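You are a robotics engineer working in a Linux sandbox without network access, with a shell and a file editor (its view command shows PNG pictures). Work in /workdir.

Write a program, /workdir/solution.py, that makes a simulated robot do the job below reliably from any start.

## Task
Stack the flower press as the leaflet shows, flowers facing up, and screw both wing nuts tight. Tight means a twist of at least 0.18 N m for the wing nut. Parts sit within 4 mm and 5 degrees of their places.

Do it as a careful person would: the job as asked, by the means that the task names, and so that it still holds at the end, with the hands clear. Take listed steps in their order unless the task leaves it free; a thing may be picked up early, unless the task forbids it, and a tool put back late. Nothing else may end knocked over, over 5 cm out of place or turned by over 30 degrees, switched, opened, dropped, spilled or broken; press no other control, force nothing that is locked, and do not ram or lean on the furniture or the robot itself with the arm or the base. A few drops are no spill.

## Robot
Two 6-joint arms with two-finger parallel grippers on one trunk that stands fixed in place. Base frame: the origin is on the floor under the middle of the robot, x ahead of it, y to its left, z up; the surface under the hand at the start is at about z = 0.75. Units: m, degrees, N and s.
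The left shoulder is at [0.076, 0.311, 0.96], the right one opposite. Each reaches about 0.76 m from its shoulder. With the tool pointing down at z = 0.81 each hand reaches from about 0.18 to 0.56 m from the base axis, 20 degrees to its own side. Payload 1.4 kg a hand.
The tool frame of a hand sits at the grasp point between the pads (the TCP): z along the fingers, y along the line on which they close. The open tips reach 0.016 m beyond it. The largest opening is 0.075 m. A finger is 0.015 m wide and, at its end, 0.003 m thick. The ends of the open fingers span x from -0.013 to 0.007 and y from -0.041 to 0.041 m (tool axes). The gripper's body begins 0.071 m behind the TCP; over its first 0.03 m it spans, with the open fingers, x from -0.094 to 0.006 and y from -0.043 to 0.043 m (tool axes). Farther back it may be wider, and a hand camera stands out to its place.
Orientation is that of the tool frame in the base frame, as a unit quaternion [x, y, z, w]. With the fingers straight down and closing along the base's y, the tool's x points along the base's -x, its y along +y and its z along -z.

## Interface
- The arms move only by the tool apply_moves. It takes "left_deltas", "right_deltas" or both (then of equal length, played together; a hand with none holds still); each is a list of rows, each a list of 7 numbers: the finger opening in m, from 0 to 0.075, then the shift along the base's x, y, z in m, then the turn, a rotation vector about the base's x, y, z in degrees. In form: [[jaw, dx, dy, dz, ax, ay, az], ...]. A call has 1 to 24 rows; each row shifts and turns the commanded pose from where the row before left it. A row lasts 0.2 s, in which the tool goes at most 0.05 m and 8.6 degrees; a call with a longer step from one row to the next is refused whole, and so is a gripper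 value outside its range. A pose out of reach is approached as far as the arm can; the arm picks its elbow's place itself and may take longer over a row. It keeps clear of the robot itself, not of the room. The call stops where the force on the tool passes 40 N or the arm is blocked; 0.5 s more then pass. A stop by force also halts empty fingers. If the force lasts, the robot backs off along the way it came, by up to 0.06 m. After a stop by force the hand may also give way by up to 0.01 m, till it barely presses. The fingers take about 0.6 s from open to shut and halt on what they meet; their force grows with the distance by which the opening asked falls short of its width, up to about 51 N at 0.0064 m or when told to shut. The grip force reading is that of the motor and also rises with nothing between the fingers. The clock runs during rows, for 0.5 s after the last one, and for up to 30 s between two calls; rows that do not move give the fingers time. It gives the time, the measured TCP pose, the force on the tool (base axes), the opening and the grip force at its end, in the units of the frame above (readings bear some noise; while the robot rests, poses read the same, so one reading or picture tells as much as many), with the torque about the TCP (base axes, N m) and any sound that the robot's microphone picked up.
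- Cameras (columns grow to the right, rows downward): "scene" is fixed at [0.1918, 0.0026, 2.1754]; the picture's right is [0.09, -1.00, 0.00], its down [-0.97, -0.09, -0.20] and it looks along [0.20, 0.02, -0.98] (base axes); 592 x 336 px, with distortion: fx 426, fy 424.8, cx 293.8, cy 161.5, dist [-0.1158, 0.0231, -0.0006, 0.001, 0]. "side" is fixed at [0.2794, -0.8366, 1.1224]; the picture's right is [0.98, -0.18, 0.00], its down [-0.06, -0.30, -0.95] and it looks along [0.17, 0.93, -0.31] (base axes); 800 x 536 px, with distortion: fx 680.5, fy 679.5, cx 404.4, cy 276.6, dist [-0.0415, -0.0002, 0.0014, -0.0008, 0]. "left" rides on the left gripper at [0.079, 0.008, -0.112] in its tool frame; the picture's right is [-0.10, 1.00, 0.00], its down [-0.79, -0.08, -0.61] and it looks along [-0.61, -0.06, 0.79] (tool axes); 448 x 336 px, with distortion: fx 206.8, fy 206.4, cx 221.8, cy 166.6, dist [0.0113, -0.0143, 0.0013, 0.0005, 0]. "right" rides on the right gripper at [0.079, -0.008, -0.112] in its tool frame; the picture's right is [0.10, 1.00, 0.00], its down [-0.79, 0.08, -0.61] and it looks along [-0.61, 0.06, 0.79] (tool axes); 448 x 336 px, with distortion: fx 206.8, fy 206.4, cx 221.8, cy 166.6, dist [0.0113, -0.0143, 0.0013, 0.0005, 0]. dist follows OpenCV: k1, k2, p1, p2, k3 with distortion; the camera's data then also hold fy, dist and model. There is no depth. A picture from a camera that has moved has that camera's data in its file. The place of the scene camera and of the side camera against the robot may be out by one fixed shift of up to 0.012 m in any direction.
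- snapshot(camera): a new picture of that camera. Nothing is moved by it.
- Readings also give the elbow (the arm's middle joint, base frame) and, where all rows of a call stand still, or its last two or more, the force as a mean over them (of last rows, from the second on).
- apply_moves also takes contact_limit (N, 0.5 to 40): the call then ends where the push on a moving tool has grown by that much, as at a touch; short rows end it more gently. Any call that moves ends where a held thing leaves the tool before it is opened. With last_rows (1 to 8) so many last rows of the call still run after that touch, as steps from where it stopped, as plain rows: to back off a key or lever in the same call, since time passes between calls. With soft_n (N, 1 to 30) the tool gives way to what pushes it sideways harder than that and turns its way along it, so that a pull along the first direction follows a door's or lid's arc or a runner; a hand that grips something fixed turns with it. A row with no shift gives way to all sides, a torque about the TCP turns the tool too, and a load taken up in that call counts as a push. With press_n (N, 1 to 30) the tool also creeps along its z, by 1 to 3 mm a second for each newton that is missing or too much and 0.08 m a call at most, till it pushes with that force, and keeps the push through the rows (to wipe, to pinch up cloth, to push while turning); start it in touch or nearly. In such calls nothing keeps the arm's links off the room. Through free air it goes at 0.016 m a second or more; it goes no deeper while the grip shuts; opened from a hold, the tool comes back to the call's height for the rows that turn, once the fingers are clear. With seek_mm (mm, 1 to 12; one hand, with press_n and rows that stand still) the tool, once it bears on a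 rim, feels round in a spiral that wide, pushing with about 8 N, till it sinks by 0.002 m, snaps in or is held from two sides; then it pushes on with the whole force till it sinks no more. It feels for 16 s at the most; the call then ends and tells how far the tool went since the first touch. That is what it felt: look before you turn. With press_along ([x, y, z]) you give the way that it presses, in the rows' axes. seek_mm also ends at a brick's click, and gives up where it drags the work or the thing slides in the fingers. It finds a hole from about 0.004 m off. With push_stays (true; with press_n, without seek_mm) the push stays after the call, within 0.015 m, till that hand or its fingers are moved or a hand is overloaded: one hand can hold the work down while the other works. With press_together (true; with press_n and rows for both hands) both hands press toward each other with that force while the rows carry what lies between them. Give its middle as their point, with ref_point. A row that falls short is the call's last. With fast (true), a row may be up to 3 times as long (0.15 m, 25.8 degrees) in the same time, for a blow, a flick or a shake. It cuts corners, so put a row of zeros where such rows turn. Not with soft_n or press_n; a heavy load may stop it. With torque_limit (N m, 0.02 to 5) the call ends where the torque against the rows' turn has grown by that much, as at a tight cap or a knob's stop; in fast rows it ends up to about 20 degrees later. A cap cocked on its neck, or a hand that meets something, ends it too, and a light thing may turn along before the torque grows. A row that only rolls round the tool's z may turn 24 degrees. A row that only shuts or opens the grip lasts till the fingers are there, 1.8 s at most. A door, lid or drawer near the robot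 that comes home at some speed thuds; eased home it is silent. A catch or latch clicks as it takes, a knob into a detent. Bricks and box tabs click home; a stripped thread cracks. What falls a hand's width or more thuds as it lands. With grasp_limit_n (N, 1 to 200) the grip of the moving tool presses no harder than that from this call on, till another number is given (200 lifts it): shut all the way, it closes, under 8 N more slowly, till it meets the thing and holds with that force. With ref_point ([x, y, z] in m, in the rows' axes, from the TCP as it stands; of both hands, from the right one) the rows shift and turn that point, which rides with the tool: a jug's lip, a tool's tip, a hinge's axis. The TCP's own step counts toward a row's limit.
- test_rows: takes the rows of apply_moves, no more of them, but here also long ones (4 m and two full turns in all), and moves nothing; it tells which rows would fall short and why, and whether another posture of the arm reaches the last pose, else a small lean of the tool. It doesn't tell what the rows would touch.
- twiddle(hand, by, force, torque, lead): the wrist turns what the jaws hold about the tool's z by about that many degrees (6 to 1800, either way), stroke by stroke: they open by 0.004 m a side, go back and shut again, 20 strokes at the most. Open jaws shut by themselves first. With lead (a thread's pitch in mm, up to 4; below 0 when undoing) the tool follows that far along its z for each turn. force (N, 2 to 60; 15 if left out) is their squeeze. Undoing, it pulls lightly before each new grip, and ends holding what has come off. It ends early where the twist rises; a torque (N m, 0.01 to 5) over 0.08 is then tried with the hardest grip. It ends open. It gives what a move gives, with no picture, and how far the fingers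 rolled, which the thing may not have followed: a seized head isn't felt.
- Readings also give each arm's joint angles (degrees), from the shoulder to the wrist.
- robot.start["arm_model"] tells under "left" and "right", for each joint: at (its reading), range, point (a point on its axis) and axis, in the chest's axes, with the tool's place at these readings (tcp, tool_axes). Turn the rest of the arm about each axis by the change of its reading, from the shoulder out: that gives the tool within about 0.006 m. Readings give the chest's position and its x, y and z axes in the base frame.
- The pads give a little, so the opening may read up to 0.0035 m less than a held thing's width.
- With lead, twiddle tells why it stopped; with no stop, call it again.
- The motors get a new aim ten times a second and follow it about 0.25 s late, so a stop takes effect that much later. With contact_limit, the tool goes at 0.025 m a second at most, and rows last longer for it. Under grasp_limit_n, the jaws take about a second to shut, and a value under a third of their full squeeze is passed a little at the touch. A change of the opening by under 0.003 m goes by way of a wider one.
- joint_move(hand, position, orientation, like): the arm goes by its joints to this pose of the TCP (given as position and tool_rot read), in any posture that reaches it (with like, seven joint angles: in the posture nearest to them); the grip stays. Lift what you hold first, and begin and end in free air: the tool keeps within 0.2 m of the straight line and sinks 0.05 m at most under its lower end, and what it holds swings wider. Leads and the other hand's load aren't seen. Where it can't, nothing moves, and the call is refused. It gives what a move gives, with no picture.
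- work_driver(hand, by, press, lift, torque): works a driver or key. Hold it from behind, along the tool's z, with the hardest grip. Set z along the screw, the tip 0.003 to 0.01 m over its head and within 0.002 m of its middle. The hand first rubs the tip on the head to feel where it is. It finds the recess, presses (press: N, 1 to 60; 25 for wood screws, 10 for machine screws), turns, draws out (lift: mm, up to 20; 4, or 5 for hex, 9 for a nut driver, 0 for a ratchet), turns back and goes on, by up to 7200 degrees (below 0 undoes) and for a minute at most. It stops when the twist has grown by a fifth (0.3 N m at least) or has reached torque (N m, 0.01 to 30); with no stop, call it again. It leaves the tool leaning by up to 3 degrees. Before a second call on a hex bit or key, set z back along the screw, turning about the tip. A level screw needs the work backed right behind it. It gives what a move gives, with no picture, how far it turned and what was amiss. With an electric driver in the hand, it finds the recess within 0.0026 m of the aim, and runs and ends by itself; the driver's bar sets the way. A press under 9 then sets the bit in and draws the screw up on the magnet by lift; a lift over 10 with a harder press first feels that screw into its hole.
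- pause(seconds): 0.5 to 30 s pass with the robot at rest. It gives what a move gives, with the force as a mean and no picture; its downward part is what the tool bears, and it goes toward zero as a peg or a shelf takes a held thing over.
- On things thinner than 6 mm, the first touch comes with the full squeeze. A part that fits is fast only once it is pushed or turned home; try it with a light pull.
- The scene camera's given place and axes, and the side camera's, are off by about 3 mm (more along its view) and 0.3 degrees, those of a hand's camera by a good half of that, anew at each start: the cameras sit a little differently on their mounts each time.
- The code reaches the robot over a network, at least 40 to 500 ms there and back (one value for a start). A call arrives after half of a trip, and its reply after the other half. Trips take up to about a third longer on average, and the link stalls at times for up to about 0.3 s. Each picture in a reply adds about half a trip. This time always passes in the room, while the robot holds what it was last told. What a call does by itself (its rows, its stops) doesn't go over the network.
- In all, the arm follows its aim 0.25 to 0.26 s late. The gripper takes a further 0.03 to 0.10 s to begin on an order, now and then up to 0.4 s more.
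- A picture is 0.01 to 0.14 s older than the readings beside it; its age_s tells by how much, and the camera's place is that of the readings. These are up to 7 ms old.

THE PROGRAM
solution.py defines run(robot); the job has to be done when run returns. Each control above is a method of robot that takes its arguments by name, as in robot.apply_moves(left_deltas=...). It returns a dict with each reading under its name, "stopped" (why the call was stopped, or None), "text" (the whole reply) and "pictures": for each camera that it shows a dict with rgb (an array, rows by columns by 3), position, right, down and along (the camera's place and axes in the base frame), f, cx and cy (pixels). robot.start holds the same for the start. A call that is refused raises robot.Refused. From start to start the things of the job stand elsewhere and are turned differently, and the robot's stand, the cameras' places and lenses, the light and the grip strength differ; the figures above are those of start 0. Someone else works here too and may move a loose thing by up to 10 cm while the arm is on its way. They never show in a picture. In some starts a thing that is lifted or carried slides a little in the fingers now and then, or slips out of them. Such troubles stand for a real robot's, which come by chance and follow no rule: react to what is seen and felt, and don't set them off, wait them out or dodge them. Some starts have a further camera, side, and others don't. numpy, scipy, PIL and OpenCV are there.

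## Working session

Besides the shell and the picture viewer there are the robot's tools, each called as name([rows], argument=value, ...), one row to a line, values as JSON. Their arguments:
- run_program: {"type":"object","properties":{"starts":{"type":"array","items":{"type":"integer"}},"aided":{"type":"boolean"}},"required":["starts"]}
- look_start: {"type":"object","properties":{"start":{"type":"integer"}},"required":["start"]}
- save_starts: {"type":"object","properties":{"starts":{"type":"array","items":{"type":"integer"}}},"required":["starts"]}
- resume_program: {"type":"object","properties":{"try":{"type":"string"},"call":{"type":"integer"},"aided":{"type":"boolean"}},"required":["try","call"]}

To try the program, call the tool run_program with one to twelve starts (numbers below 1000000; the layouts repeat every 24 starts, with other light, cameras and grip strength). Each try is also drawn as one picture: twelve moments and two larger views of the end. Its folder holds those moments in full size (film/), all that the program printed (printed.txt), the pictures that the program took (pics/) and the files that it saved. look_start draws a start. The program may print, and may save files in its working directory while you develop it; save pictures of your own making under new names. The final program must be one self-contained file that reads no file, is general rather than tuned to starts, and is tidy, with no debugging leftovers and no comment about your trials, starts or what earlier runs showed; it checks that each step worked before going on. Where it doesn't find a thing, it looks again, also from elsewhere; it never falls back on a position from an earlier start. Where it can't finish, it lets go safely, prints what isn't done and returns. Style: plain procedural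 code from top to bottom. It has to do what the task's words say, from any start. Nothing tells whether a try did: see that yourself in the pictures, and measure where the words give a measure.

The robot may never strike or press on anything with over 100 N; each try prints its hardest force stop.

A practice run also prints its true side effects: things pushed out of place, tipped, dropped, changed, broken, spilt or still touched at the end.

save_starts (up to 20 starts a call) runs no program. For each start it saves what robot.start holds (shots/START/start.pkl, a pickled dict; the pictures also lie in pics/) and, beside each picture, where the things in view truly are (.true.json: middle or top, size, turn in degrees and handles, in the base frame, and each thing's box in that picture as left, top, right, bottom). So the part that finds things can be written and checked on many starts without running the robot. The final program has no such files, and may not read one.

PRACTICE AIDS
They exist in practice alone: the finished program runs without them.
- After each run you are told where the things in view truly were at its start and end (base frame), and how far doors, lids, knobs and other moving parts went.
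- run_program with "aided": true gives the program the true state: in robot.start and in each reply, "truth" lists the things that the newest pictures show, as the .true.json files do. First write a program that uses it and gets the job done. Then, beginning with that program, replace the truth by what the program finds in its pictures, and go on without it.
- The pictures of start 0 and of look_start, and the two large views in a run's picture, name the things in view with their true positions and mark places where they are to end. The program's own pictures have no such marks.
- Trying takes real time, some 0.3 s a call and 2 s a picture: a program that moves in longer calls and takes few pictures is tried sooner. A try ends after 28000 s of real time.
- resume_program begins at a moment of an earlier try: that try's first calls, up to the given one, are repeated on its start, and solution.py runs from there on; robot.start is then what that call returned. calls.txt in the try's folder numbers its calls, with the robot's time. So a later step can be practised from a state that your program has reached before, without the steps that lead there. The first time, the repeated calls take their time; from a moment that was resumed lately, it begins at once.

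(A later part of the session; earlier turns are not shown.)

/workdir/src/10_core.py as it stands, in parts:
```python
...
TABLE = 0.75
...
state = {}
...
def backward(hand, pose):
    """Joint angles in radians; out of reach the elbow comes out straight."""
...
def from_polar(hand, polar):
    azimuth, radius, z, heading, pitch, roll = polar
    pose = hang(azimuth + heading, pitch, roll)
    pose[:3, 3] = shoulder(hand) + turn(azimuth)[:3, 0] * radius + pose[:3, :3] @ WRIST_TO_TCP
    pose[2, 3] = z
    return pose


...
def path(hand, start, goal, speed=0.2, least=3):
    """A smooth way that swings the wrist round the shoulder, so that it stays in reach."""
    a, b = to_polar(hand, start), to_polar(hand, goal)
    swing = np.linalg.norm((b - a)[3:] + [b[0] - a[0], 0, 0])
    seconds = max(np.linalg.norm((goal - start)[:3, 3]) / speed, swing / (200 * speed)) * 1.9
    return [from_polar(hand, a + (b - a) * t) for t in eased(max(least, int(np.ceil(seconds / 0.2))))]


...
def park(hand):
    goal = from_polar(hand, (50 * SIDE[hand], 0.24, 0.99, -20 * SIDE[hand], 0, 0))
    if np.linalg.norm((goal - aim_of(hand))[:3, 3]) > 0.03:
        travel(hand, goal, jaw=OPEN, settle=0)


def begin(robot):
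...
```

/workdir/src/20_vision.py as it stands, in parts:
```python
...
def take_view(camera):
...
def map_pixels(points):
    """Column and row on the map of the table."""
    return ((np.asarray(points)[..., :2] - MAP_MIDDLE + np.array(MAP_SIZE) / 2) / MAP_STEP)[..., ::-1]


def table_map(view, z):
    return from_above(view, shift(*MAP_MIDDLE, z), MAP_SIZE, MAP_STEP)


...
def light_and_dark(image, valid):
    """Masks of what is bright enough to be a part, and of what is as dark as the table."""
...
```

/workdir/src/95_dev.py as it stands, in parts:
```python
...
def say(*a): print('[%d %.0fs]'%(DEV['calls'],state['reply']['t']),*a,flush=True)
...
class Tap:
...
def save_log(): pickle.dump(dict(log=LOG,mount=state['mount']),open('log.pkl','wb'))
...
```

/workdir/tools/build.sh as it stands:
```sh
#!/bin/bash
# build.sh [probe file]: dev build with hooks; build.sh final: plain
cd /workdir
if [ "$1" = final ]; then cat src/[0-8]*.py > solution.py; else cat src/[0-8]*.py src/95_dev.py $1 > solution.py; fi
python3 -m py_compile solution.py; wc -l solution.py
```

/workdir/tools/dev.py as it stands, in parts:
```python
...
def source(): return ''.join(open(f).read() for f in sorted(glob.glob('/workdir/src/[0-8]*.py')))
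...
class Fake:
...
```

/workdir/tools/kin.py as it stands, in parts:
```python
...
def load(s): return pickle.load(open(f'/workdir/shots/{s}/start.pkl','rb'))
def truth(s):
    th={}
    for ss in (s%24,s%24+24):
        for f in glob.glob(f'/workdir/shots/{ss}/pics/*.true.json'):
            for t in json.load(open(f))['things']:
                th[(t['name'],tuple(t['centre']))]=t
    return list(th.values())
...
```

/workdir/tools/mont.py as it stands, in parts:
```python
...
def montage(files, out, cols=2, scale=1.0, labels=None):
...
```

```bash
cd /workdir; cat tools/dev.py tools/kin.py tools/pics.py tools/mont.py tools/plan0.py tools/plot0.py; ls runs runs/011_start0 probes view; cat runs/011_start13/printed.txt; cat runs/011_start13/calls.txt
```

```text
import sys,glob,time,pickle,json; sys.path.insert(0,'/workdir/tools')
import kin
def source(): return ''.join(open(f).read() for f in sorted(glob.glob('/workdir/src/[0-8]*.py')))
def kind_of(t):
    n=t['name']; return n.split()[0] if 'blotter' in n else 'rest' if n=='drying rest' else 'wrest' if n=='washer rest' else n.split()[-1]
class Fake:
    class Refused(Exception): pass
    def __init__(s,start): s.start=start
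    def snapshot(s,camera): return s.start
import numpy as np, pickle, json, glob
from scipy.spatial.transform import Rotation as Rot
def load(s): return pickle.load(open(f'/workdir/shots/{s}/start.pkl','rb'))
def truth(s):
    th={}
    for ss in (s%24,s%24+24):
        for f in glob.glob(f'/workdir/shots/{ss}/pics/*.true.json'):
            for t in json.load(open(f))['things']:
                th[(t['name'],tuple(t['centre']))]=t
    return list(th.values())
def fk(m,q):
    R=np.eye(3); p=np.zeros(3); pts=[];axs=[]
    for i in range(7):
        a=np.array(m['axis'][i],float); c=np.array(m['point'][i])
        pts.append(R@c+p); axs.append(R@a)
        if np.linalg.norm(a)<.5: continue
        Ri=Rot.from_rotvec(a/np.linalg.norm(a)*np.radians(q[i]-m['at'][i])).as_matrix()
        p=p+R@(c-Ri@c); R=R@Ri
    return R@np.array(m['tcp'])+p+[0,0,.96], R@np.array(m['tool_axes']).T, np.array(pts), np.array(axs)
import sys,pickle,numpy as np,cv2
# pics.py run cols scale idx...
run,cols,sc=sys.argv[1],int(sys.argv[2]),float(sys.argv[3]); L=pickle.load(open(f'/workdir/runs/{run}/log.pkl','rb'))['log']
idx=[]
for a in sys.argv[4:]:
    if ':' in a: idx+=list(range(len(L)))[slice(*[int(x) if x else None for x in a.split(':')])]
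    elif a[0]=='c': lo,hi=(a[1:].split('-')*2)[:2]; idx+=[i for i,e in enumerate(L) if int(lo)<=e['call']<=int(hi)]
    else: idx.append(int(a)%len(L))
ims=[]
for i in idx:
    im=cv2.resize(L[i]['pic']['rgb'][...,::-1],(int(448*sc),int(336*sc)),interpolation=cv2.INTER_CUBIC if sc>1 else cv2.INTER_AREA)
    cv2.putText(im,'%d c%d %s %s'%(i,L[i]['call'],L[i]['cam'][0],L[i]['tag']),(3,im.shape[0]-5),0,.45,(0,255,255),1); ims.append(im)
while len(ims)%cols: ims.append(ims[0]*0)
cv2.imwrite('/workdir/view/a.png',np.vstack([np.hstack(ims[i:i+cols]) for i in range(0,len(ims),cols)]))
import sys, cv2, numpy as np
def montage(files, out, cols=2, scale=1.0, labels=None):
    ims=[]
    for i,f in enumerate(files):
        im=cv2.imread(f) if isinstance(f,str) else f.copy()
        if im is None: continue
        if scale!=1: im=cv2.resize(im,None,fx=scale,fy=scale,interpolation=cv2.INTER_CUBIC if scale>1 else cv2.INTER_AREA)
        lab=labels[i] if labels else (f[-26:] if isinstance(f,str) else str(i))
        cv2.putText(im,lab,(3,13),cv2.FONT_HERSHEY_SIMPLEX,0.45,(0,255,255),1)
        ims.append(im)
    h=max(i.shape[0] for i in ims); w=max(i.shape[1] for i in ims)
    rows=(len(ims)+cols-1)//cols
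    M=np.zeros((rows*h,cols*w,3),np.uint8)
    for k,im in enumerate(ims):
        r,c=divmod(k,cols); M[r*h:r*h+im.shape[0],c*w:c*w+im.shape[1]]=im
    cv2.imwrite(out,M)
if __name__=='__main__':
    montage(sys.argv[4:],sys.argv[1],int(sys.argv[2]),float(sys.argv[3]))
import sys; sys.path.insert(0,'/workdir/tools')
from kin import *; import cv2
from scipy.ndimage import distance_transform_edt as edt
def margin(sy,p,yaw,pitch,dx):
    # vectorised reach margin; p (...,3)
    a=np.radians(yaw); t=np.radians(pitch); hd=np.stack([np.cos(a),np.sin(a)],-1)
    W=p[...,:2]+hd*(.044*np.cos(t)-.1663*np.sin(t))-[.06+dx,sy]; v=p[...,2]+.044*np.sin(t)+.1663*np.cos(t)-.96
    r=np.linalg.norm(W,axis=-1); c=(W*hd).sum(-1)/r; phi=np.arctan2(np.sin(t)*c,np.cos(t))
    m=.5162-np.hypot(r-.02-.074*np.sin(phi),v+.074*np.cos(phi))
    return np.where(c>-.35,m,-1)
X,Y,A=np.meshgrid(np.arange(.3,.7,.01),np.arange(-.2,.35,.01),np.arange(-90,90,10),indexing='ij')
U=np.stack([np.cos(np.radians(A)),np.sin(np.radians(A))],-1); V=np.stack([-U[...,1],U[...,0]],-1); C=np.stack([X,Y],-1)
for s in range(24):
    T=truth(s); o=[]
    for nuts in(1,0):
      m=np.ones((450,700),np.uint8)
      for t in T:
        n=t['name']
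        if 'base' in n or 'board' in n or ('nut' in n and not nuts): continue
        a=np.radians(t['yaw']); u=np.array([np.cos(a),np.sin(a)]); v=np.array([-u[1],u[0]]); c=np.array(t['centre'][:2]); sz=t['size']
        if 'nut' in n: sz=(.04,.04)
        if n=='washer': sz=(.04,.036)
        pts=np.array([(c+i*u*sz[0]/2+j*v*sz[1]/2+[0,.7])[::-1]/.002 for i,j in((1,1),(-1,1),(-1,-1),(1,-1))]); cv2.fillPoly(m,[pts.astype(np.int32)],0)
      H=[]
      for t in T:
        a=np.radians(t['yaw']); u=np.array([np.cos(a),np.sin(a)]); v=np.array([-u[1],u[0]]); c=np.array(t['centre'][:2]); sz=t['size']
        H+=[(c+i*u*(sz[0]/2+.014)+j*v*(sz[1]/2+.014)+[0,.7])[::-1]/.002 for i,j in((1,1),(-1,1),(-1,-1),(1,-1))]
      k=np.zeros_like(m); cv2.fillPoly(k,[cv2.convexHull(np.array(H).astype(np.int32))],1); m&=k
      D=edt(m)*.002; cl=np.full(X.shape,1.)
      for i in np.linspace(-.11,.11,12):
        for j in(-.04,0,.04):
            P=C+i*U+j*V; cl=np.minimum(cl,D[(P[...,0]/.002).astype(int),((P[...,1]+.7)/.002).astype(int)])
      free=cl>.012
      for dx in(0,-.026):
        need=np.zeros(X.shape)
        for sy in(.3,-.3):
            best=np.full(X.shape,99.)
            for pitch in(40,35,30,25,20,15,10,5,0):
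                for e in(1,-1):
                    p=np.concatenate([C-e*U*.048,np.full(X.shape+(1,),.84)],-1)
                    best=np.where(margin(sy,p,A+(e<0)*180,pitch,dx)>.01,np.minimum(best,pitch),best)
            need=np.maximum(need,best)
        rad=np.max([np.min([np.linalg.norm(C+e*U*.085-[.06+dx,sy],axis=-1) for sy in(.3,-.3)],0) for e in(1,-1)],0)
        k=free&(need<=30)
        k2=k&(rad<.47); o.append('pitch %2d rad %.3f both %2d |'%(need[free].min(),rad[k].min() if k.any() else 9,need[k2].min() if k2.any() else 99))
    print('%2d'%s,*o)
import sys; sys.path.insert(0,'/workdir/tools')
from kin import *; import cv2
def draw(s):
    im=np.full((330,560,3),255,np.uint8); sc=500
    P=lambda p:(int((.52-p[1])*sc),int((.84-p[0])*sc))
    for sy in(.3,-.3):
        for r in(.47,.51): cv2.circle(im,P((.06,sy)),int(r*sc),(200,200,200),1)
    T=truth(s); seen=[]
    for t in sorted(T,key=lambda t:t['foot_top_z'][1]):
        a=np.radians(t['yaw']); u=np.array([np.cos(a),np.sin(a)]); v=np.array([-u[1],u[0]]); c=np.array(t['centre'][:2])
        pts=np.array([P(c+i*u*t['size'][0]/2+j*v*t['size'][1]/2) for i,j in((1,1),(-1,1),(-1,-1),(1,-1))])
        n=t['name']; col=(0,0,0)
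        for k,cc in(('spacer',(0,120,200)),('pink',(200,100,255)),('yellow',(0,200,200)),('blue',(255,100,0)),('base',(0,160,0)),('board',(0,0,255)),('nut',(200,0,200)),('rest',(120,120,120))):
            if k in n: col=cc
        cv2.polylines(im,[pts],True,col,2 if 'base' in n or 'board' in n or 'nut' in n else 1)
        if 'blotter' in n: cv2.circle(im,P(c+u*.05),4,col,-1)
        if t['tilt']>1: cv2.putText(im,str(t['tilt']),P(c),0,.4,col)
    cv2.putText(im,str(s),(5,20),0,.7,(0,0,0),2); cv2.rectangle(im,(0,0),(559,329),(0,0,0))
    return im
for k,n in((0,'a'),(12,'b')):
    cv2.imwrite(f'/workdir/view/{n}.png',np.vstack([np.hstack([draw(k+r*3+c) for c in range(3)]) for r in range(4)]))
probes:
cal.py

runs:
003_start0
004_start10
005_start10
006_start10
007_start10
008_start10
009_start10
010_start10
010_start3
011_start0
011_start13
011_start25

runs/011_start0:
calls.txt
ck_cal.pkl
film
film.png
log.pkl
pics
printed.txt
solution.py

view:
a.png
b.png
[1 0s] STOP stopped in row 6 (left hand): the arm was blocked; the commanded pose is now the measured one
Traceback (most recent call last):
  File "solution.py", line 766, in run
    for h in SIDE: park(h)
                   ~~~~^^^
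  File "solution.py", line 310, in park
    travel(hand, goal, jaw=OPEN, settle=0)
    ~~~~~~^^^^^^^^^^^^^^^^^^^^^^^^^^^^^^^^
  File "solution.py", line 282, in travel
    move(hand, *stops, goal, speed=speed, jaw=jaw, settle=settle)
    ~~~~^^^^^^^^^^^^^^^^^^^^^^^^^^^^^^^^^^^^^^^^^^^^^^^^^^^^^^^^^
  File "solution.py", line 271, in move
    raise Trouble(f'the {hand} arm was stopped: {stopped}')
<run_path>.Trouble: the left arm was stopped: stopped in row 6 (left hand): the arm was blocked; the commanded pose is now the measured one
1 1.8 s apply_moves
```

View /workdir/start0/pics/000_scene.png

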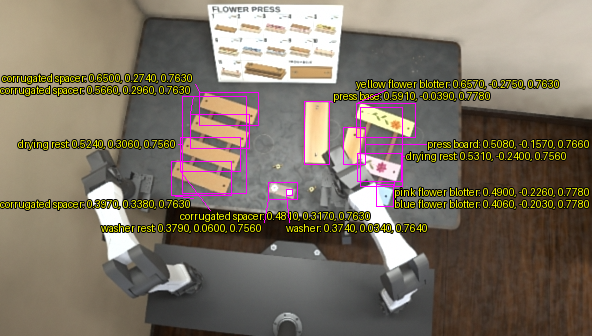

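View /workdir/start0/pics/000_side.png

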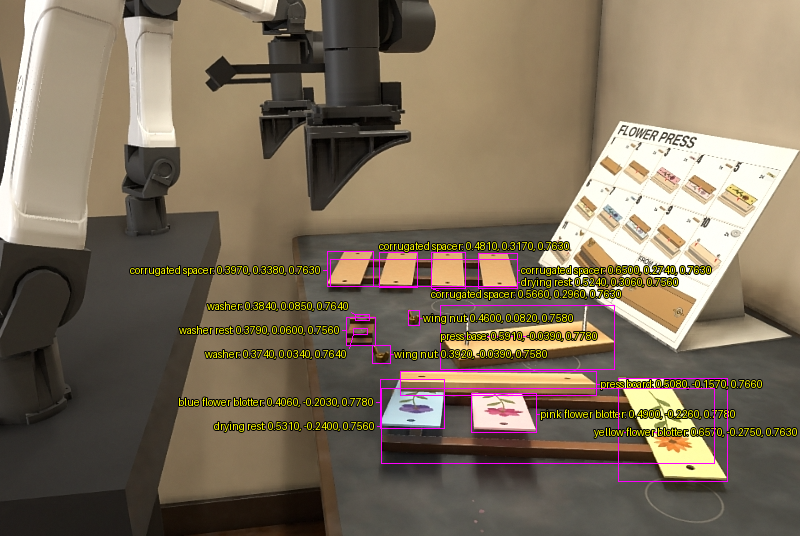

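```bash
cd /workdir; python3 tools/plot0.py; python3 - <<'E'
import sys; sys.path.insert(0,'tools')
from kin import *
for t in truth(0): print(t)
E
```

```text
{'name': 'press base', 'centre': [0.591, -0.039, 0.778], 'size': [0.22, 0.08, 0.055], 'yaw': -177.0, 'tilt': 0, 'foot_top_z': [0.75, 0.805], 'box': [128, 179, 194, 250]}
{'name': 'corrugated spacer', 'centre': [0.397, 0.338, 0.763], 'size': [0.2, 0.056, 0.003], 'yaw': -104.0, 'tilt': 0, 'foot_top_z': [0.762, 0.765], 'box': [283, 95, 417, 140]}
{'name': 'pink flower blotter', 'centre': [0.49, -0.226, 0.778], 'size': [0.2, 0.056, 0.002], 'yaw': -106.0, 'tilt': 15, 'foot_top_z': [0.751, 0.804], 'box': [-2, 184, 114, 211]}
{'name': 'corrugated spacer', 'centre': [0.481, 0.317, 0.763], 'size': [0.2, 0.056, 0.003], 'yaw': -104.0, 'tilt': 0, 'foot_top_z': [0.762, 0.765], 'box': [270, 144, 386, 177]}
{'name': 'yellow flower blotter', 'centre': [0.657, -0.275, 0.763], 'size': [0.2, 0.056, 0.002], 'yaw': -105.0, 'tilt': 0, 'foot_top_z': [0.762, 0.764], 'box': [45, 228, 77, 242]}
{'name': 'corrugated spacer', 'centre': [0.566, 0.296, 0.763], 'size': [0.2, 0.056, 0.003], 'yaw': -104.0, 'tilt': 0, 'foot_top_z': [0.762, 0.765], 'box': [261, 179, 362, 202]}
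{'name': 'blue flower blotter', 'centre': [0.406, -0.203, 0.778], 'size': [0.2, 0.056, 0.002], 'yaw': -105.0, 'tilt': 15, 'foot_top_z': [0.751, 0.804], 'box': [-14, 151, 109, 180]}
{'name': 'corrugated spacer', 'centre': [0.65, 0.274, 0.763], 'size': [0.2, 0.056, 0.003], 'yaw': -104.0, 'tilt': 0, 'foot_top_z': [0.762, 0.765], 'box': [253, 207, 282, 225]}
{'name': 'press board', 'centre': [0.508, -0.157, 0.766], 'size': [0.22, 0.058, 0.012], 'yaw': -10.0, 'tilt': 15, 'foot_top_z': [0.75, 0.782], 'box': [61, 152, 115, 214]}
{'name': 'washer', 'centre': [0.384, 0.085, 0.764], 'size': [0.02, 0.02, 0.002], 'yaw': -101.0, 'tilt': 0, 'foot_top_z': [0.763, 0.765], 'box': [189, 126, 201, 137]}
{'name': 'washer', 'centre': [0.374, 0.034, 0.764], 'size': [0.02, 0.02, 0.002], 'yaw': -101.0, 'tilt': 0, 'foot_top_z': [0.763, 0.765], 'box': [159, 124, 171, 135]}
{'name': 'wing nut', 'centre': [0.46, 0.082, 0.758], 'size': [0.033, 0.014, 0.017], 'yaw': 106.0, 'tilt': 0, 'foot_top_z': [0.75, 0.767], 'box': [195, 159, 210, 169]}
{'name': 'wing nut', 'centre': [0.392, -0.039, 0.758], 'size': [0.033, 0.014, 0.017], 'yaw': -59.0, 'tilt': 0, 'foot_top_z': [0.75, 0.767], 'box': [123, 137, 136, 150]}
{'name': 'washer rest', 'centre': [0.379, 0.06, 0.756], 'size': [0.09, 0.036, 0.013], 'yaw': -101.0, 'tilt': 0, 'foot_top_z': [0.75, 0.763], 'box': [154, 117, 206, 140]}
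{'name': 'drying rest', 'centre': [0.531, -0.24, 0.756], 'size': [0.114, 0.324, 0.012], 'yaw': -105.0, 'tilt': 0, 'foot_top_z': [0.75, 0.762], 'box': [13, 140, 81, 230]}
{'name': 'drying rest', 'centre': [0.524, 0.306, 0.756], 'size': [0.114, 0.324, 0.012], 'yaw': -104.0, 'tilt': 0, 'foot_top_z': [0.75, 0.762], 'box': [275, 94, 392, 209]}
```

View /workdir/view/a.png

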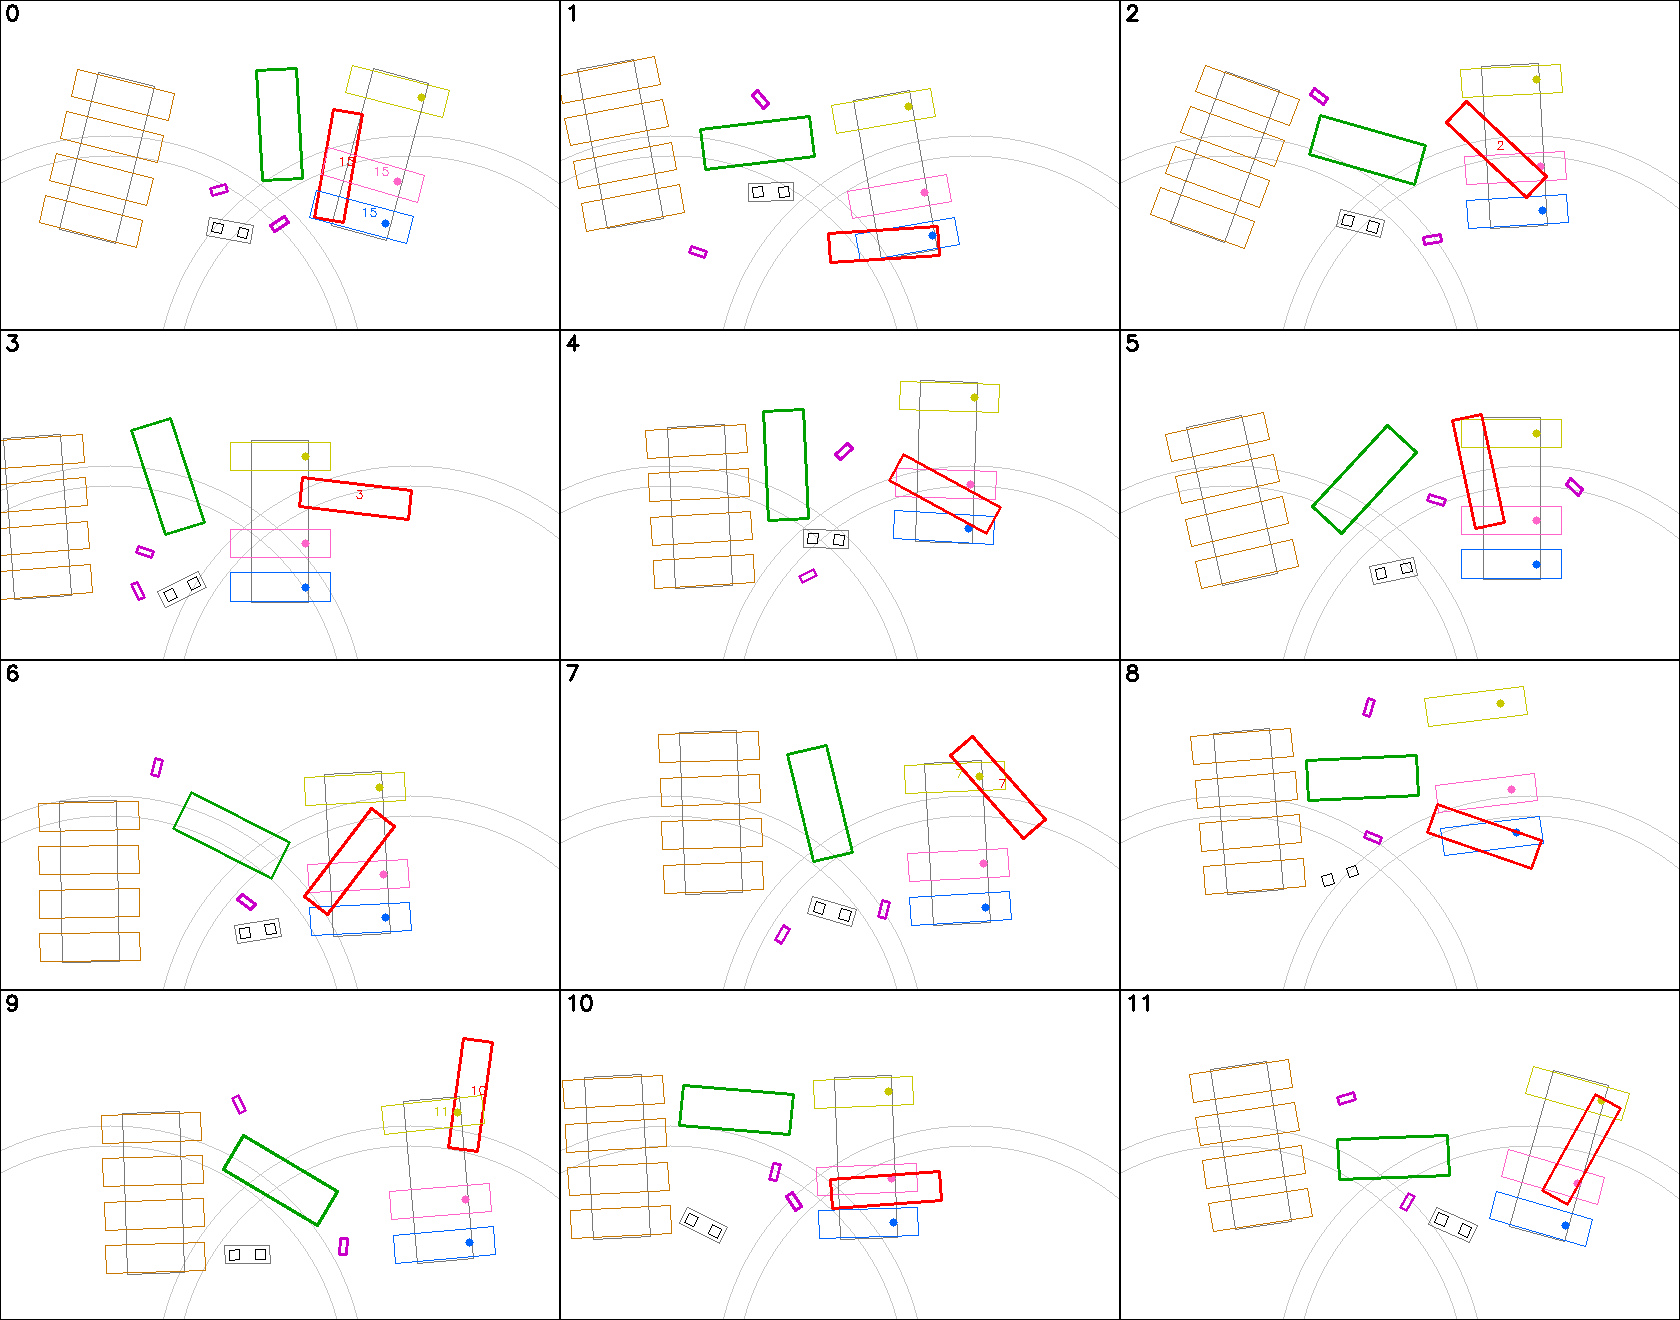

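View /workdir/view/b.png

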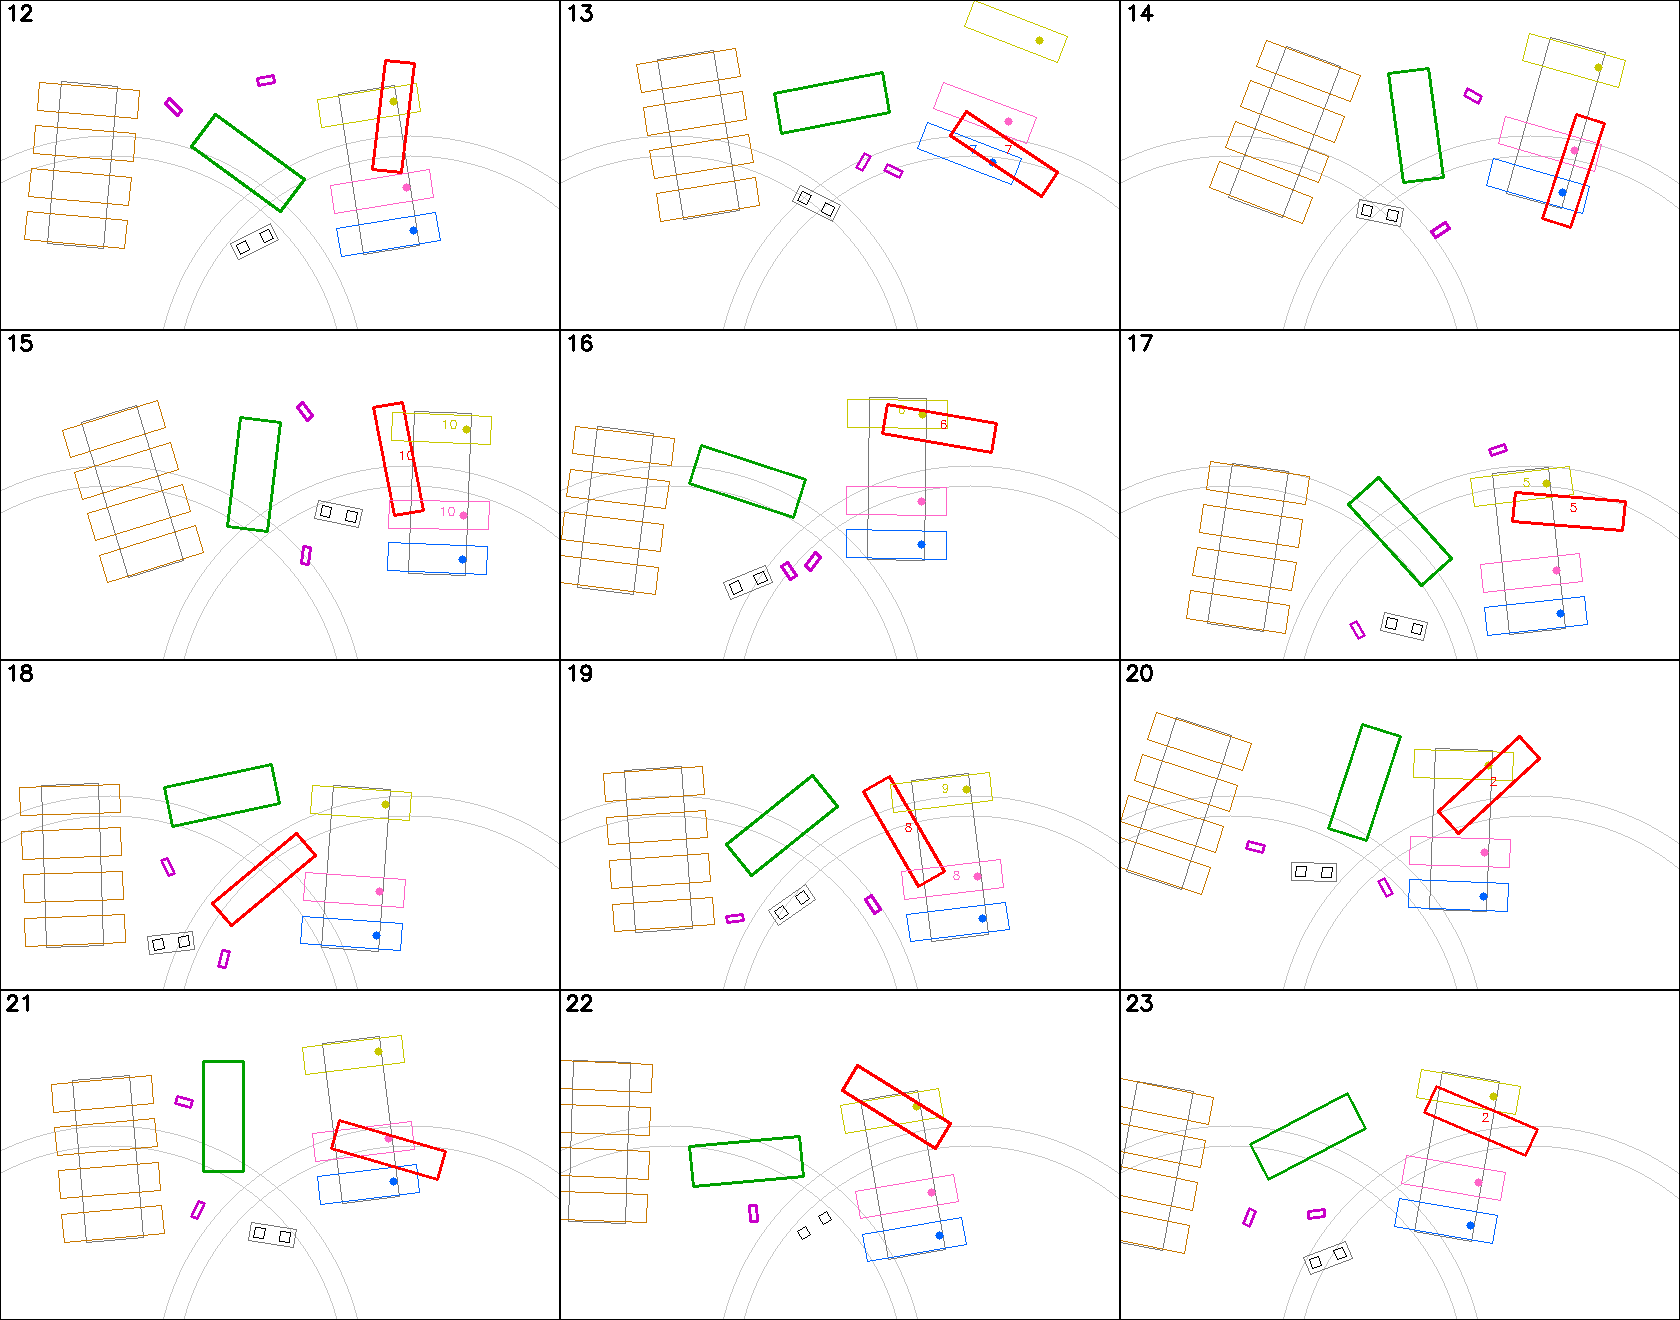

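```bash
cd /workdir; cat > probes/blk.py <<'E'
def run(robot):
    begin(Tap(robot))
    def show(h):
        r=state['reply']; say(h,r[h+'_position'],np.round(r[h+'_joint angles'],1).tolist() if h+'_joint angles' in r else [k for k in r],r[h+'_wrist_force'],r[h+'_moment'])
    show('left')
    for k in range(3):
        try:
            goal=from_polar('left',(50,.24,.99,-20,0,0)); say('goal',goal[:3,3].round(3),np.degrees(backward('left',goal)).round(1))
            park('left')
        except Trouble as e: say(e)
        show('left'); take_view('scene'); take_view('left')
    save_log()
E
tools/build.sh probes/blk.py; python3 - <<'E'
import sys; sys.path.insert(0,'/workdir/tools')
from kin import *
import cv2
from mont import montage
ims=[load(s)['pictures']['scene']['rgb'][...,::-1].copy() for s in (13,37,3,22)]
montage(ims,'/workdir/view/a.png',2,1.3,['13','37','3','22'])
for s in range(40):
    d=load(s); print(s,d['left_position'],d['right_position'],end=' | ' if s%2==0 else '\n')
E
```

```text
771 solution.py
0 [0.2579, 0.4721, 0.9678] [0.3124, -0.1184, 0.9945] | 1 [0.297, 0.2587, 1.0161] [0.2936, -0.4138, 0.9657]
2 [0.3343, 0.2087, 0.9904] [0.2655, -0.0693, 0.9674] | 3 [0.245, 0.31, 0.9682] [0.2722, 0.0191, 0.9895]
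4 [0.3352, 0.208, 0.9687] [0.3223, -0.0878, 0.9683] | 5 [0.2584, 0.0826, 1.0073] [0.3353, -0.2107, 0.9686]
6 [0.3204, 0.2333, 1.0258] [0.3224, -0.0913, 0.9677] | 7 [0.3055, 0.1328, 1.0137] [0.2494, -0.478, 0.9673]
8 [0.2496, 0.4787, 1.0115] [0.2748, -0.4491, 0.996] | 9 [0.2566, 0.092, 0.9972] [0.3094, -0.1332, 0.9695]
10 [0.3136, 0.3055, 0.9694] [0.3016, -0.3889, 0.9663] | 11 [0.3242, 0.0925, 0.9693] [0.3245, -0.224, 0.9688]
12 [0.2391, 0.4875, 1.025] [0.3158, -0.1109, 0.9928] | 13 [0.2715, 0.449, 0.9677] [0.3092, -0.1252, 0.9929]
14 [0.309, 0.1243, 0.9692] [0.3018, -0.1431, 0.9686] | 15 [0.3213, 0.0904, 0.9693] [0.2448, -0.4857, 0.9681]
16 [0.3404, 0.267, 1.0008] [0.2979, -0.3998, 0.9668] | 17 [0.2638, 0.0681, 0.9682] [0.299, -0.1517, 0.969]
18 [0.3125, 0.2416, 1.0279] [0.2738, -0.006, 0.9689] | 19 [0.3027, 0.14, 1.0007] [0.2618, -0.0792, 1.0128]
20 [0.2176, 0.5071, 0.9678] [0.271, -0.0334, 0.9981] | 21 [0.2931, 0.1604, 1.0315] [0.2694, -0.051, 0.9688]
22 [0.2119, 0.5112, 0.9986] [0.297, -0.4047, 0.9652] | 23 [0.3213, 0.2872, 0.9932] [0.3038, -0.392, 0.9999]
24 [0.3023, 0.1436, 0.969] [0.2644, -0.457, 0.9674] | 25 [0.2197, 0.5067, 0.9898] [0.2661, -0.071, 1.0008]
26 [0.3026, 0.1401, 0.9679] [0.2666, -0.0637, 1.0124] | 27 [0.3177, 0.351, 0.9684] [0.2727, 0.0105, 0.9688]
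28 [0.2924, 0.1607, 1.0272] [0.2698, -0.4523, 0.9668] | 29 [0.2775, 0.44, 0.9703] [0.3716, -0.198, 0.9682]
30 [0.299, 0.1498, 1.027] [0.3155, -0.1125, 0.968] | 31 [0.3165, 0.103, 0.9691] [0.2489, -0.4773, 0.9673]
32 [0.249, 0.4782, 0.9661] [0.2741, -0.4488, 0.9662] | 33 [0.2647, 0.0664, 0.9682] [0.3047, -0.1358, 0.9677]
34 [0.3085, 0.2413, 1.0252] [0.3012, -0.3907, 0.966] | 35 [0.2712, 0.0513, 0.9696] [0.339, -0.2019, 0.9684]
36 [0.3279, 0.2236, 0.9977] [0.3147, -0.115, 0.9941] | 37 [0.3097, 0.1232, 0.9982] [0.2506, -0.4782, 1.0]
38 [0.28, 0.4412, 0.9676] [0.3024, -0.1398, 0.9685] | 39 [0.2771, 0.4423, 0.9955] [0.2462, -0.4859, 0.9682]
```

run_program(starts=[13], aided=true)

```text
start 13: the program ran to its end; ended at 7 s after 9 calls; force stops 0; side effects: none; picture: runs/012_start13/film.png
truly, at the start (base frame, m): press base middle [0.634, -0.024, 0.778], turned -79.0 degrees; corrugated spacer middle [0.441, 0.224, 0.763], turned -81.0 degrees; pink flower blotter middle [0.614, -0.33, 0.763], turned -111.0 degrees; corrugated spacer middle [0.527, 0.237, 0.763], turned -81.0 degrees; yellow flower blotter middle [0.777, -0.392, 0.763], turned -111.0 degrees; corrugated spacer middle [0.613, 0.25, 0.763], turned -81.0 degrees; blue flower blotter middle [0.533, -0.299, 0.77], turned -111.0 degrees; corrugated spacer middle [0.699, 0.263, 0.763], turned -81.0 degrees; press board middle [0.532, -0.368, 0.769], turned 56.0 degrees; washer middle [0.444, 0.031, 0.764], turned -117.0 degrees; washer middle [0.421, -0.016, 0.764], turned -117.0 degrees; wing nut middle [0.516, -0.087, 0.758], turned -30.0 degrees; wing nut middle [0.498, -0.147, 0.758], turned 64.0 degrees; washer rest middle [0.433, 0.007, 0.756], turned -117.0 degrees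; drying rest middle [0.57, 0.243, 0.756], turned -81.0 degrees
truly, at the end (base frame, m): press base middle [0.634, -0.024, 0.778], turned -79.0 degrees; corrugated spacer middle [0.441, 0.224, 0.763], turned -81.0 degrees; pink flower blotter middle [0.614, -0.33, 0.763], turned -111.0 degrees; corrugated spacer middle [0.527, 0.237, 0.763], turned -81.0 degrees; yellow flower blotter middle [0.777, -0.392, 0.763], turned -111.0 degrees; corrugated spacer middle [0.613, 0.25, 0.763], turned -81.0 degrees; blue flower blotter middle [0.533, -0.299, 0.77], turned -111.0 degrees; corrugated spacer middle [0.699, 0.263, 0.763], turned -81.0 degrees; press board middle [0.532, -0.368, 0.769], turned 56.0 degrees; washer middle [0.444, 0.031, 0.764], turned -117.0 degrees; washer middle [0.421, -0.016, 0.764], turned -117.0 degrees; wing nut middle [0.516, -0.087, 0.758], turned -30.0 degrees; wing nut middle [0.498, -0.147, 0.758], turned 64.0 degrees; washer rest middle [0.433, 0.007, 0.756], turned -117.0 degrees
[0 0s] left [0.2715, 0.449, 0.9677] [-29.8, 5.4, 0.0, 101.9, 72.9, 90.8, -29.7] [-0.1, -0.6, 0.4] [0.01, -0.01, 0.02]
[0 0s] goal [0.176 0.462 0.99 ] [ 50.   -7.  108.9  78.1  -0.  -20. ]
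[1 0s] STOP stopped in row 6 (left hand): the arm was blocked; the commanded pose is now the measured one
[1 2s] the left arm was stopped: stopped in row 6 (left hand): the arm was blocked; the commanded pose is now the measured one
[1 2s] left [0.2163, 0.4524, 0.9818] [-39.3, -2.0, 0.0, 106.4, 76.8, 90.3, -24.1] [-0.3, -0.6, -0.5] [0.0, 0.03, -0.03]
[3 2s] goal [0.176 0.462 0.99 ] [ 50.   -7.  108.9  78.1  -0.  -20. ]
[4 2s] STOP stopped in row 4 (left hand): the arm was blocked; the commanded pose is now the measured one
[4 4s] the left arm was stopped: stopped in row 4 (left hand): the arm was blocked; the commanded pose is now the measured one
[4 4s] left [0.2075, 0.4482, 0.9842] [-40.4, -3.4, 0.0, 107.3, 77.9, 90.1, -22.6] [2.1, 1.0, 0.4] [0.03, 0.02, -0.01]
[6 4s] goal [0.176 0.462 0.99 ] [ 50.   -7.  108.9  78.1  -0.  -20. ]
[7 4s] STOP stopped in row 3 (left hand): the arm was blocked; the commanded pose is now the measured one
[7 6s] the left arm was stopped: stopped in row 3 (left hand): the arm was blocked; the commanded pose is now the measured one
[7 6s] left [0.1952, 0.4447, 0.9878] [-41.8, -5.1, 0.0, 108.1, 79.5, 90.5, -21.4] [-1.5, -4.3, -2.6] [0.0, 0.03, 0.06]
```

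View /workdir/view/a.png

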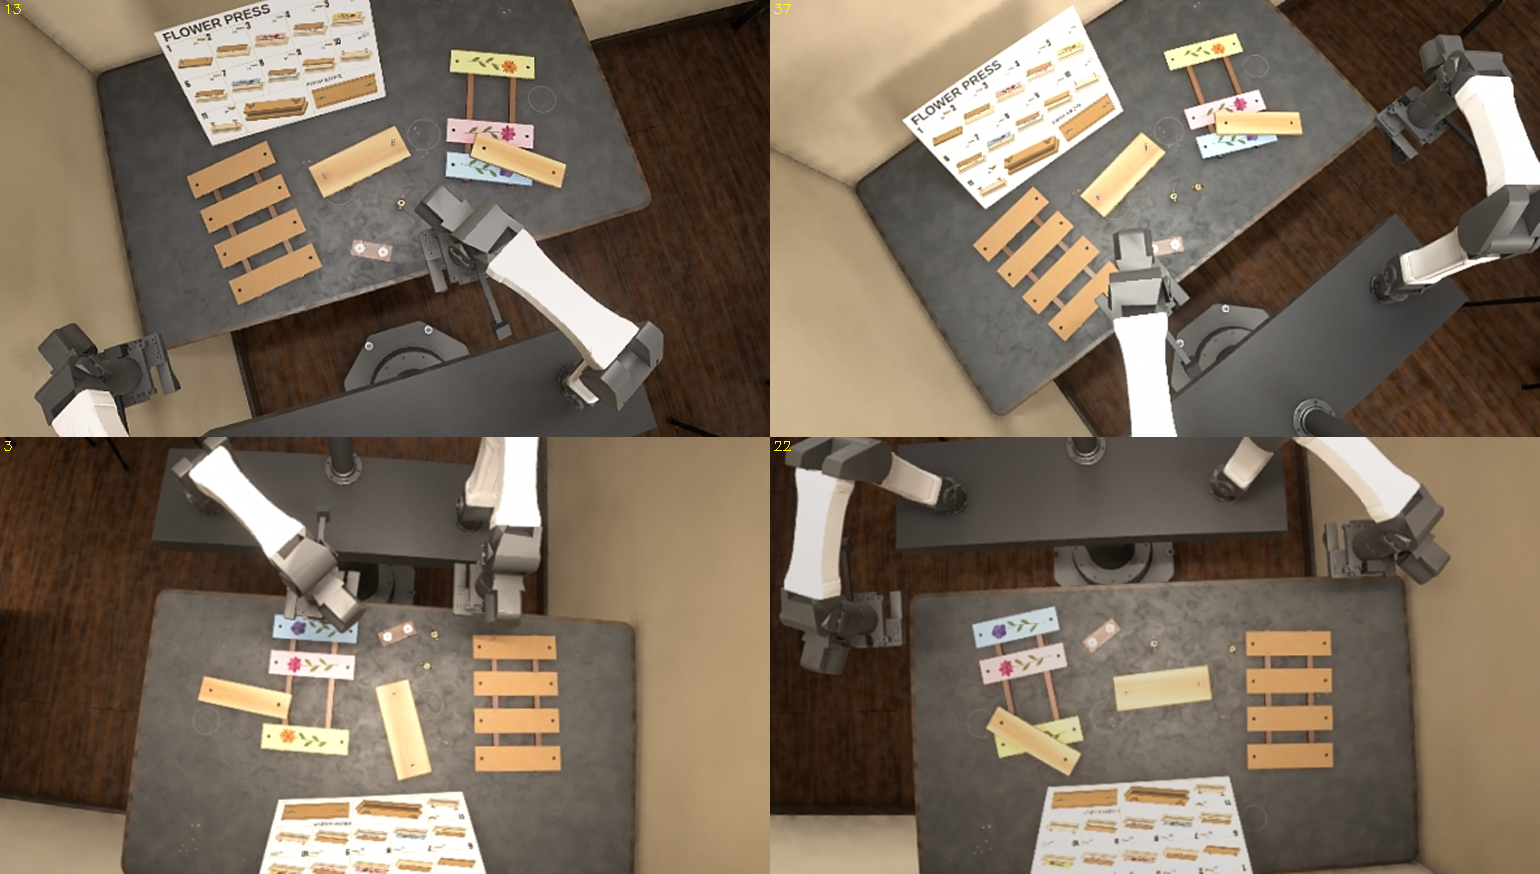

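```bash
cd /workdir; cat > tools/wall0.py <<'E'
import sys; sys.path.insert(0,'/workdir/tools')
from dev import *; exec(source())
from mont import montage
ims=[]
for s in range(40):
    d=kin.load(s); begin(Fake(d)); v=take_view('scene')
    image,valid=table_map(v,TABLE)
    bright,dark=light_and_dark(image,valid)
    sm=cv2.blur(image,(5,5))+8; sh=np.log(sm); tint=sh-sh.mean(2,keepdims=True)
    r,c=(slice(*sorted(map_pixels([(0.36,-0.3),(0.66,0.3)])[:,i].astype(int))) for i in(1,0))
    t0=np.median(tint[r,c][dark[r,c]],axis=0); l0=np.median(sh.mean(2)[r,c][dark[r,c]])
    dt=np.linalg.norm(tint-t0,axis=2); tab=(dt<.1)&dark
    ys=[]
    for x in(.4,.5,.6):
        row=int(map_pixels([x,0])[1]); k=np.flatnonzero(tab[row-2:row+3].mean(0)>.9); ys.append((k.min()*.002-.72,k.max()*.002-.72))
    T=kin.truth(s); sp=[t for t in T if 'spacer' in t['name']]
    print(s,np.round(ys,2).T.tolist(),'spacer y',round(max(t['centre'][1] for t in sp)+.1,2),np.round(v['at'][:3,3],2),t0.round(2),round(np.exp(l0)))
    if s<24:
        o=image[...,::-1].astype(np.uint8).copy(); o[tab]=(o[tab]*.5+np.array([0,90,0])).astype(np.uint8); ims.append(o[::-1,::-1])
montage(ims,'/workdir/view/a.png',4,.6)
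E
python3 tools/wall0.py
```

```text
0 [[-0.54, -0.54, -0.53], [0.56, 0.64, 0.64]] spacer y 0.44 [0.19 0.   2.18] [-0.    0.01 -0.01] 133
1 [[-0.19, -0.22, -0.47], [0.28, 0.57, 0.68]] spacer y 0.52 [ 0.17 -0.47  1.75] [ 0.06  0.01 -0.08] 90
2 [[-0.59, -0.59, -0.59], [0.59, 0.59, 0.59]] spacer y 0.45 [0.8  0.13 1.78] [ 0.09  0.01 -0.09] 168
3 [[-0.45, -0.45, -0.45], [0.72, 0.72, 0.72]] spacer y 0.55 [0.56 0.13 1.88] [ 0.09  0.01 -0.09] 135
4 [[-0.53, -0.53, -0.53], [0.64, 0.64, 0.64]] spacer y 0.35 [ 0.1  -0.11  2.1 ] [ 0.03 -0.   -0.03] 119
5 [[-0.58, -0.58, -0.58], [0.59, 0.59, 0.59]] spacer y 0.43 [ 0.23 -0.1   1.86] [ 0.04 -0.   -0.04] 140
6 [[-0.1, -0.19, -0.44], [0.63, 0.63, 0.63]] spacer y 0.44 [0.21 0.32 1.77] [ 0.04  0.02 -0.06] 92
7 [[-0.56, -0.64, -0.63], [0.11, 0.28, 0.53]] spacer y 0.32 [ 0.23 -0.2   1.87] [ 0.1  -0.02 -0.08] 112
8 [[-0.48, -0.53, -0.53], [0.64, 0.64, 0.64]] spacer y 0.38 [ 0.22 -0.15  1.85] [ 0.04  0.01 -0.05] 118
9 [[-0.64, -0.64, -0.64], [0.53, 0.53, 0.53]] spacer y 0.32 [ 0.7  -0.09  1.8 ] [ 0.09  0.   -0.09] 133
10 [[-0.43, -0.59, -0.43], [0.72, 0.72, 0.72]] spacer y 0.51 [0.24 0.01 1.9 ] [ 0.02  0.   -0.02] 106
11 [[-0.22, -0.26, -0.64], [0.45, 0.53, 0.53]] spacer y 0.38 [0.23 0.22 1.85] [ 0.02  0.01 -0.03] 100
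12 [[-0.51, -0.54, -0.54], [0.65, 0.63, 0.63]] spacer y 0.47 [ 0.14 -0.11  1.8 ] [ 0.07  0.   -0.08] 73
13 [[-0.64, -0.64, -0.64], [0.54, 0.54, 0.53]] spacer y 0.36 [0.31 0.02 1.89] [ 0.03 -0.   -0.03] 111
14 [[-0.63, -0.63, -0.63], [0.54, 0.54, 0.54]] spacer y 0.34 [0.62 0.01 1.84] [ 0.07  0.02 -0.09] 130
15 [[-0.63, -0.63, -0.63], [0.48, 0.54, 0.53]] spacer y 0.39 [0.28 0.09 1.89] [ 0.04  0.01 -0.05] 119
16 [[-0.44, -0.44, -0.72], [0.72, 0.72, 0.72]] spacer y 0.53 [0.11 0.19 1.85] [ 0.02  0.01 -0.04] 91
17 [[-0.59, -0.59, -0.59], [0.58, 0.58, 0.58]] spacer y 0.38 [0.69 0.05 1.79] [ 0.04  0.01 -0.05] 154
18 [[-0.48, -0.47, -0.48], [0.68, 0.69, 0.69]] spacer y 0.48 [0.2  0.25 1.84] [ 0.06 -0.   -0.05] 76
19 [[-0.53, -0.53, -0.53], [0.63, 0.63, 0.63]] spacer y 0.43 [0.6  0.05 1.85] [ 0.09 -0.01 -0.08] 125
20 [[-0.31, -0.48, -0.48], [0.64, 0.69, 0.69]] spacer y 0.54 [0.31 0.39 1.8 ] [ 0.04  0.01 -0.04] 105
21 [[-0.54, -0.54, -0.54], [0.63, 0.63, 0.61]] spacer y 0.42 [0.5  0.09 1.85] [ 0.06  0.02 -0.08] 134
22 [[-0.72, -0.44, -0.44], [0.72, 0.72, 0.72]] spacer y 0.55 [0.47 0.13 1.94] [ 0.08  0.01 -0.09] 119
23 [[-0.53, -0.43, -0.43], [0.72, 0.72, 0.72]] spacer y 0.58 [0.07 0.26 1.87] [ 0.03  0.   -0.03] 125
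24 [[-0.51, -0.53, -0.53], [0.64, 0.64, 0.64]] spacer y 0.44 [0.16 0.04 2.18] [ 0.01  0.01 -0.03] 134
25 [[-0.36, -0.37, -0.37], [0.66, 0.66, 0.66]] spacer y 0.52 [ 0.4  -0.78  1.24] [ 0.06  0.02 -0.09] 106
26 [[-0.58, -0.58, -0.58], [0.59, 0.59, 0.59]] spacer y 0.45 [ 0.6  -0.02  1.84] [ 0.05  0.   -0.06] 131
27 [[-0.44, -0.44, -0.44], [0.72, 0.72, 0.72]] spacer y 0.55 [0.81 0.44 2.13] [ 0.04  0.01 -0.06] 79
28 [[-0.46, -0.52, -0.53], [0.18, 0.64, 0.64]] spacer y 0.35 [ 0.29 -0.3   1.78] [ 0.05  0.   -0.05] 112
29 [[-0.16, -0.59, -0.59], [0.46, 0.59, 0.59]] spacer y 0.43 [0.25 0.14 1.85] [ 0.03  0.   -0.03] 131
30 [[-0.31, -0.18, -0.54], [0.63, 0.63, 0.63]] spacer y 0.44 [0.01 0.38 2.08] [ 0.04  0.02 -0.05] 119
31 [[-0.64, -0.64, -0.64], [0.54, 0.53, 0.54]] spacer y 0.32 [0.25 0.02 1.88] [ 0.06 -0.02 -0.04] 124
32 [[-0.5, -0.54, -0.54], [0.66, 0.63, 0.58]] spacer y 0.38 [ 0.35 -0.15  1.87] [ 0.14  0.02 -0.16] 125
33 [[-0.64, -0.64, -0.64], [0.53, 0.53, 0.53]] spacer y 0.32 [ 0.6  -0.05  1.83] [ 0.    0.01 -0.01] 132
34 [[-0.44, -0.47, -0.6], [0.72, 0.72, 0.72]] spacer y 0.51 [-0.03  0.18  2.18] [ 0.02  0.01 -0.03] 124
35 [[-0.64, -0.64, -0.64], [0.53, 0.53, 0.53]] spacer y 0.38 [ 0.55 -0.01  2.26] [ 0.02  0.01 -0.02] 124
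36 [[-0.17, -0.34, -0.49], [0.59, 0.64, 0.63]] spacer y 0.47 [0.24 0.37 1.79] [ 0.02  0.01 -0.03] 105
37 [[-0.64, -0.64, -0.64], [0.53, 0.53, 0.53]] spacer y 0.36 [0.31 0.13 1.84] [ 0.02  0.01 -0.03] 132
38 [[-0.64, -0.64, -0.64], [0.47, 0.53, 0.53]] spacer y 0.34 [0.28 0.18 1.85] [ 0.01  0.02 -0.02] 134
39 [[-0.63, -0.63, -0.63], [0.52, 0.54, 0.54]] spacer y 0.39 [0.27 0.04 1.88] [ 0.03  0.01 -0.04] 140
```

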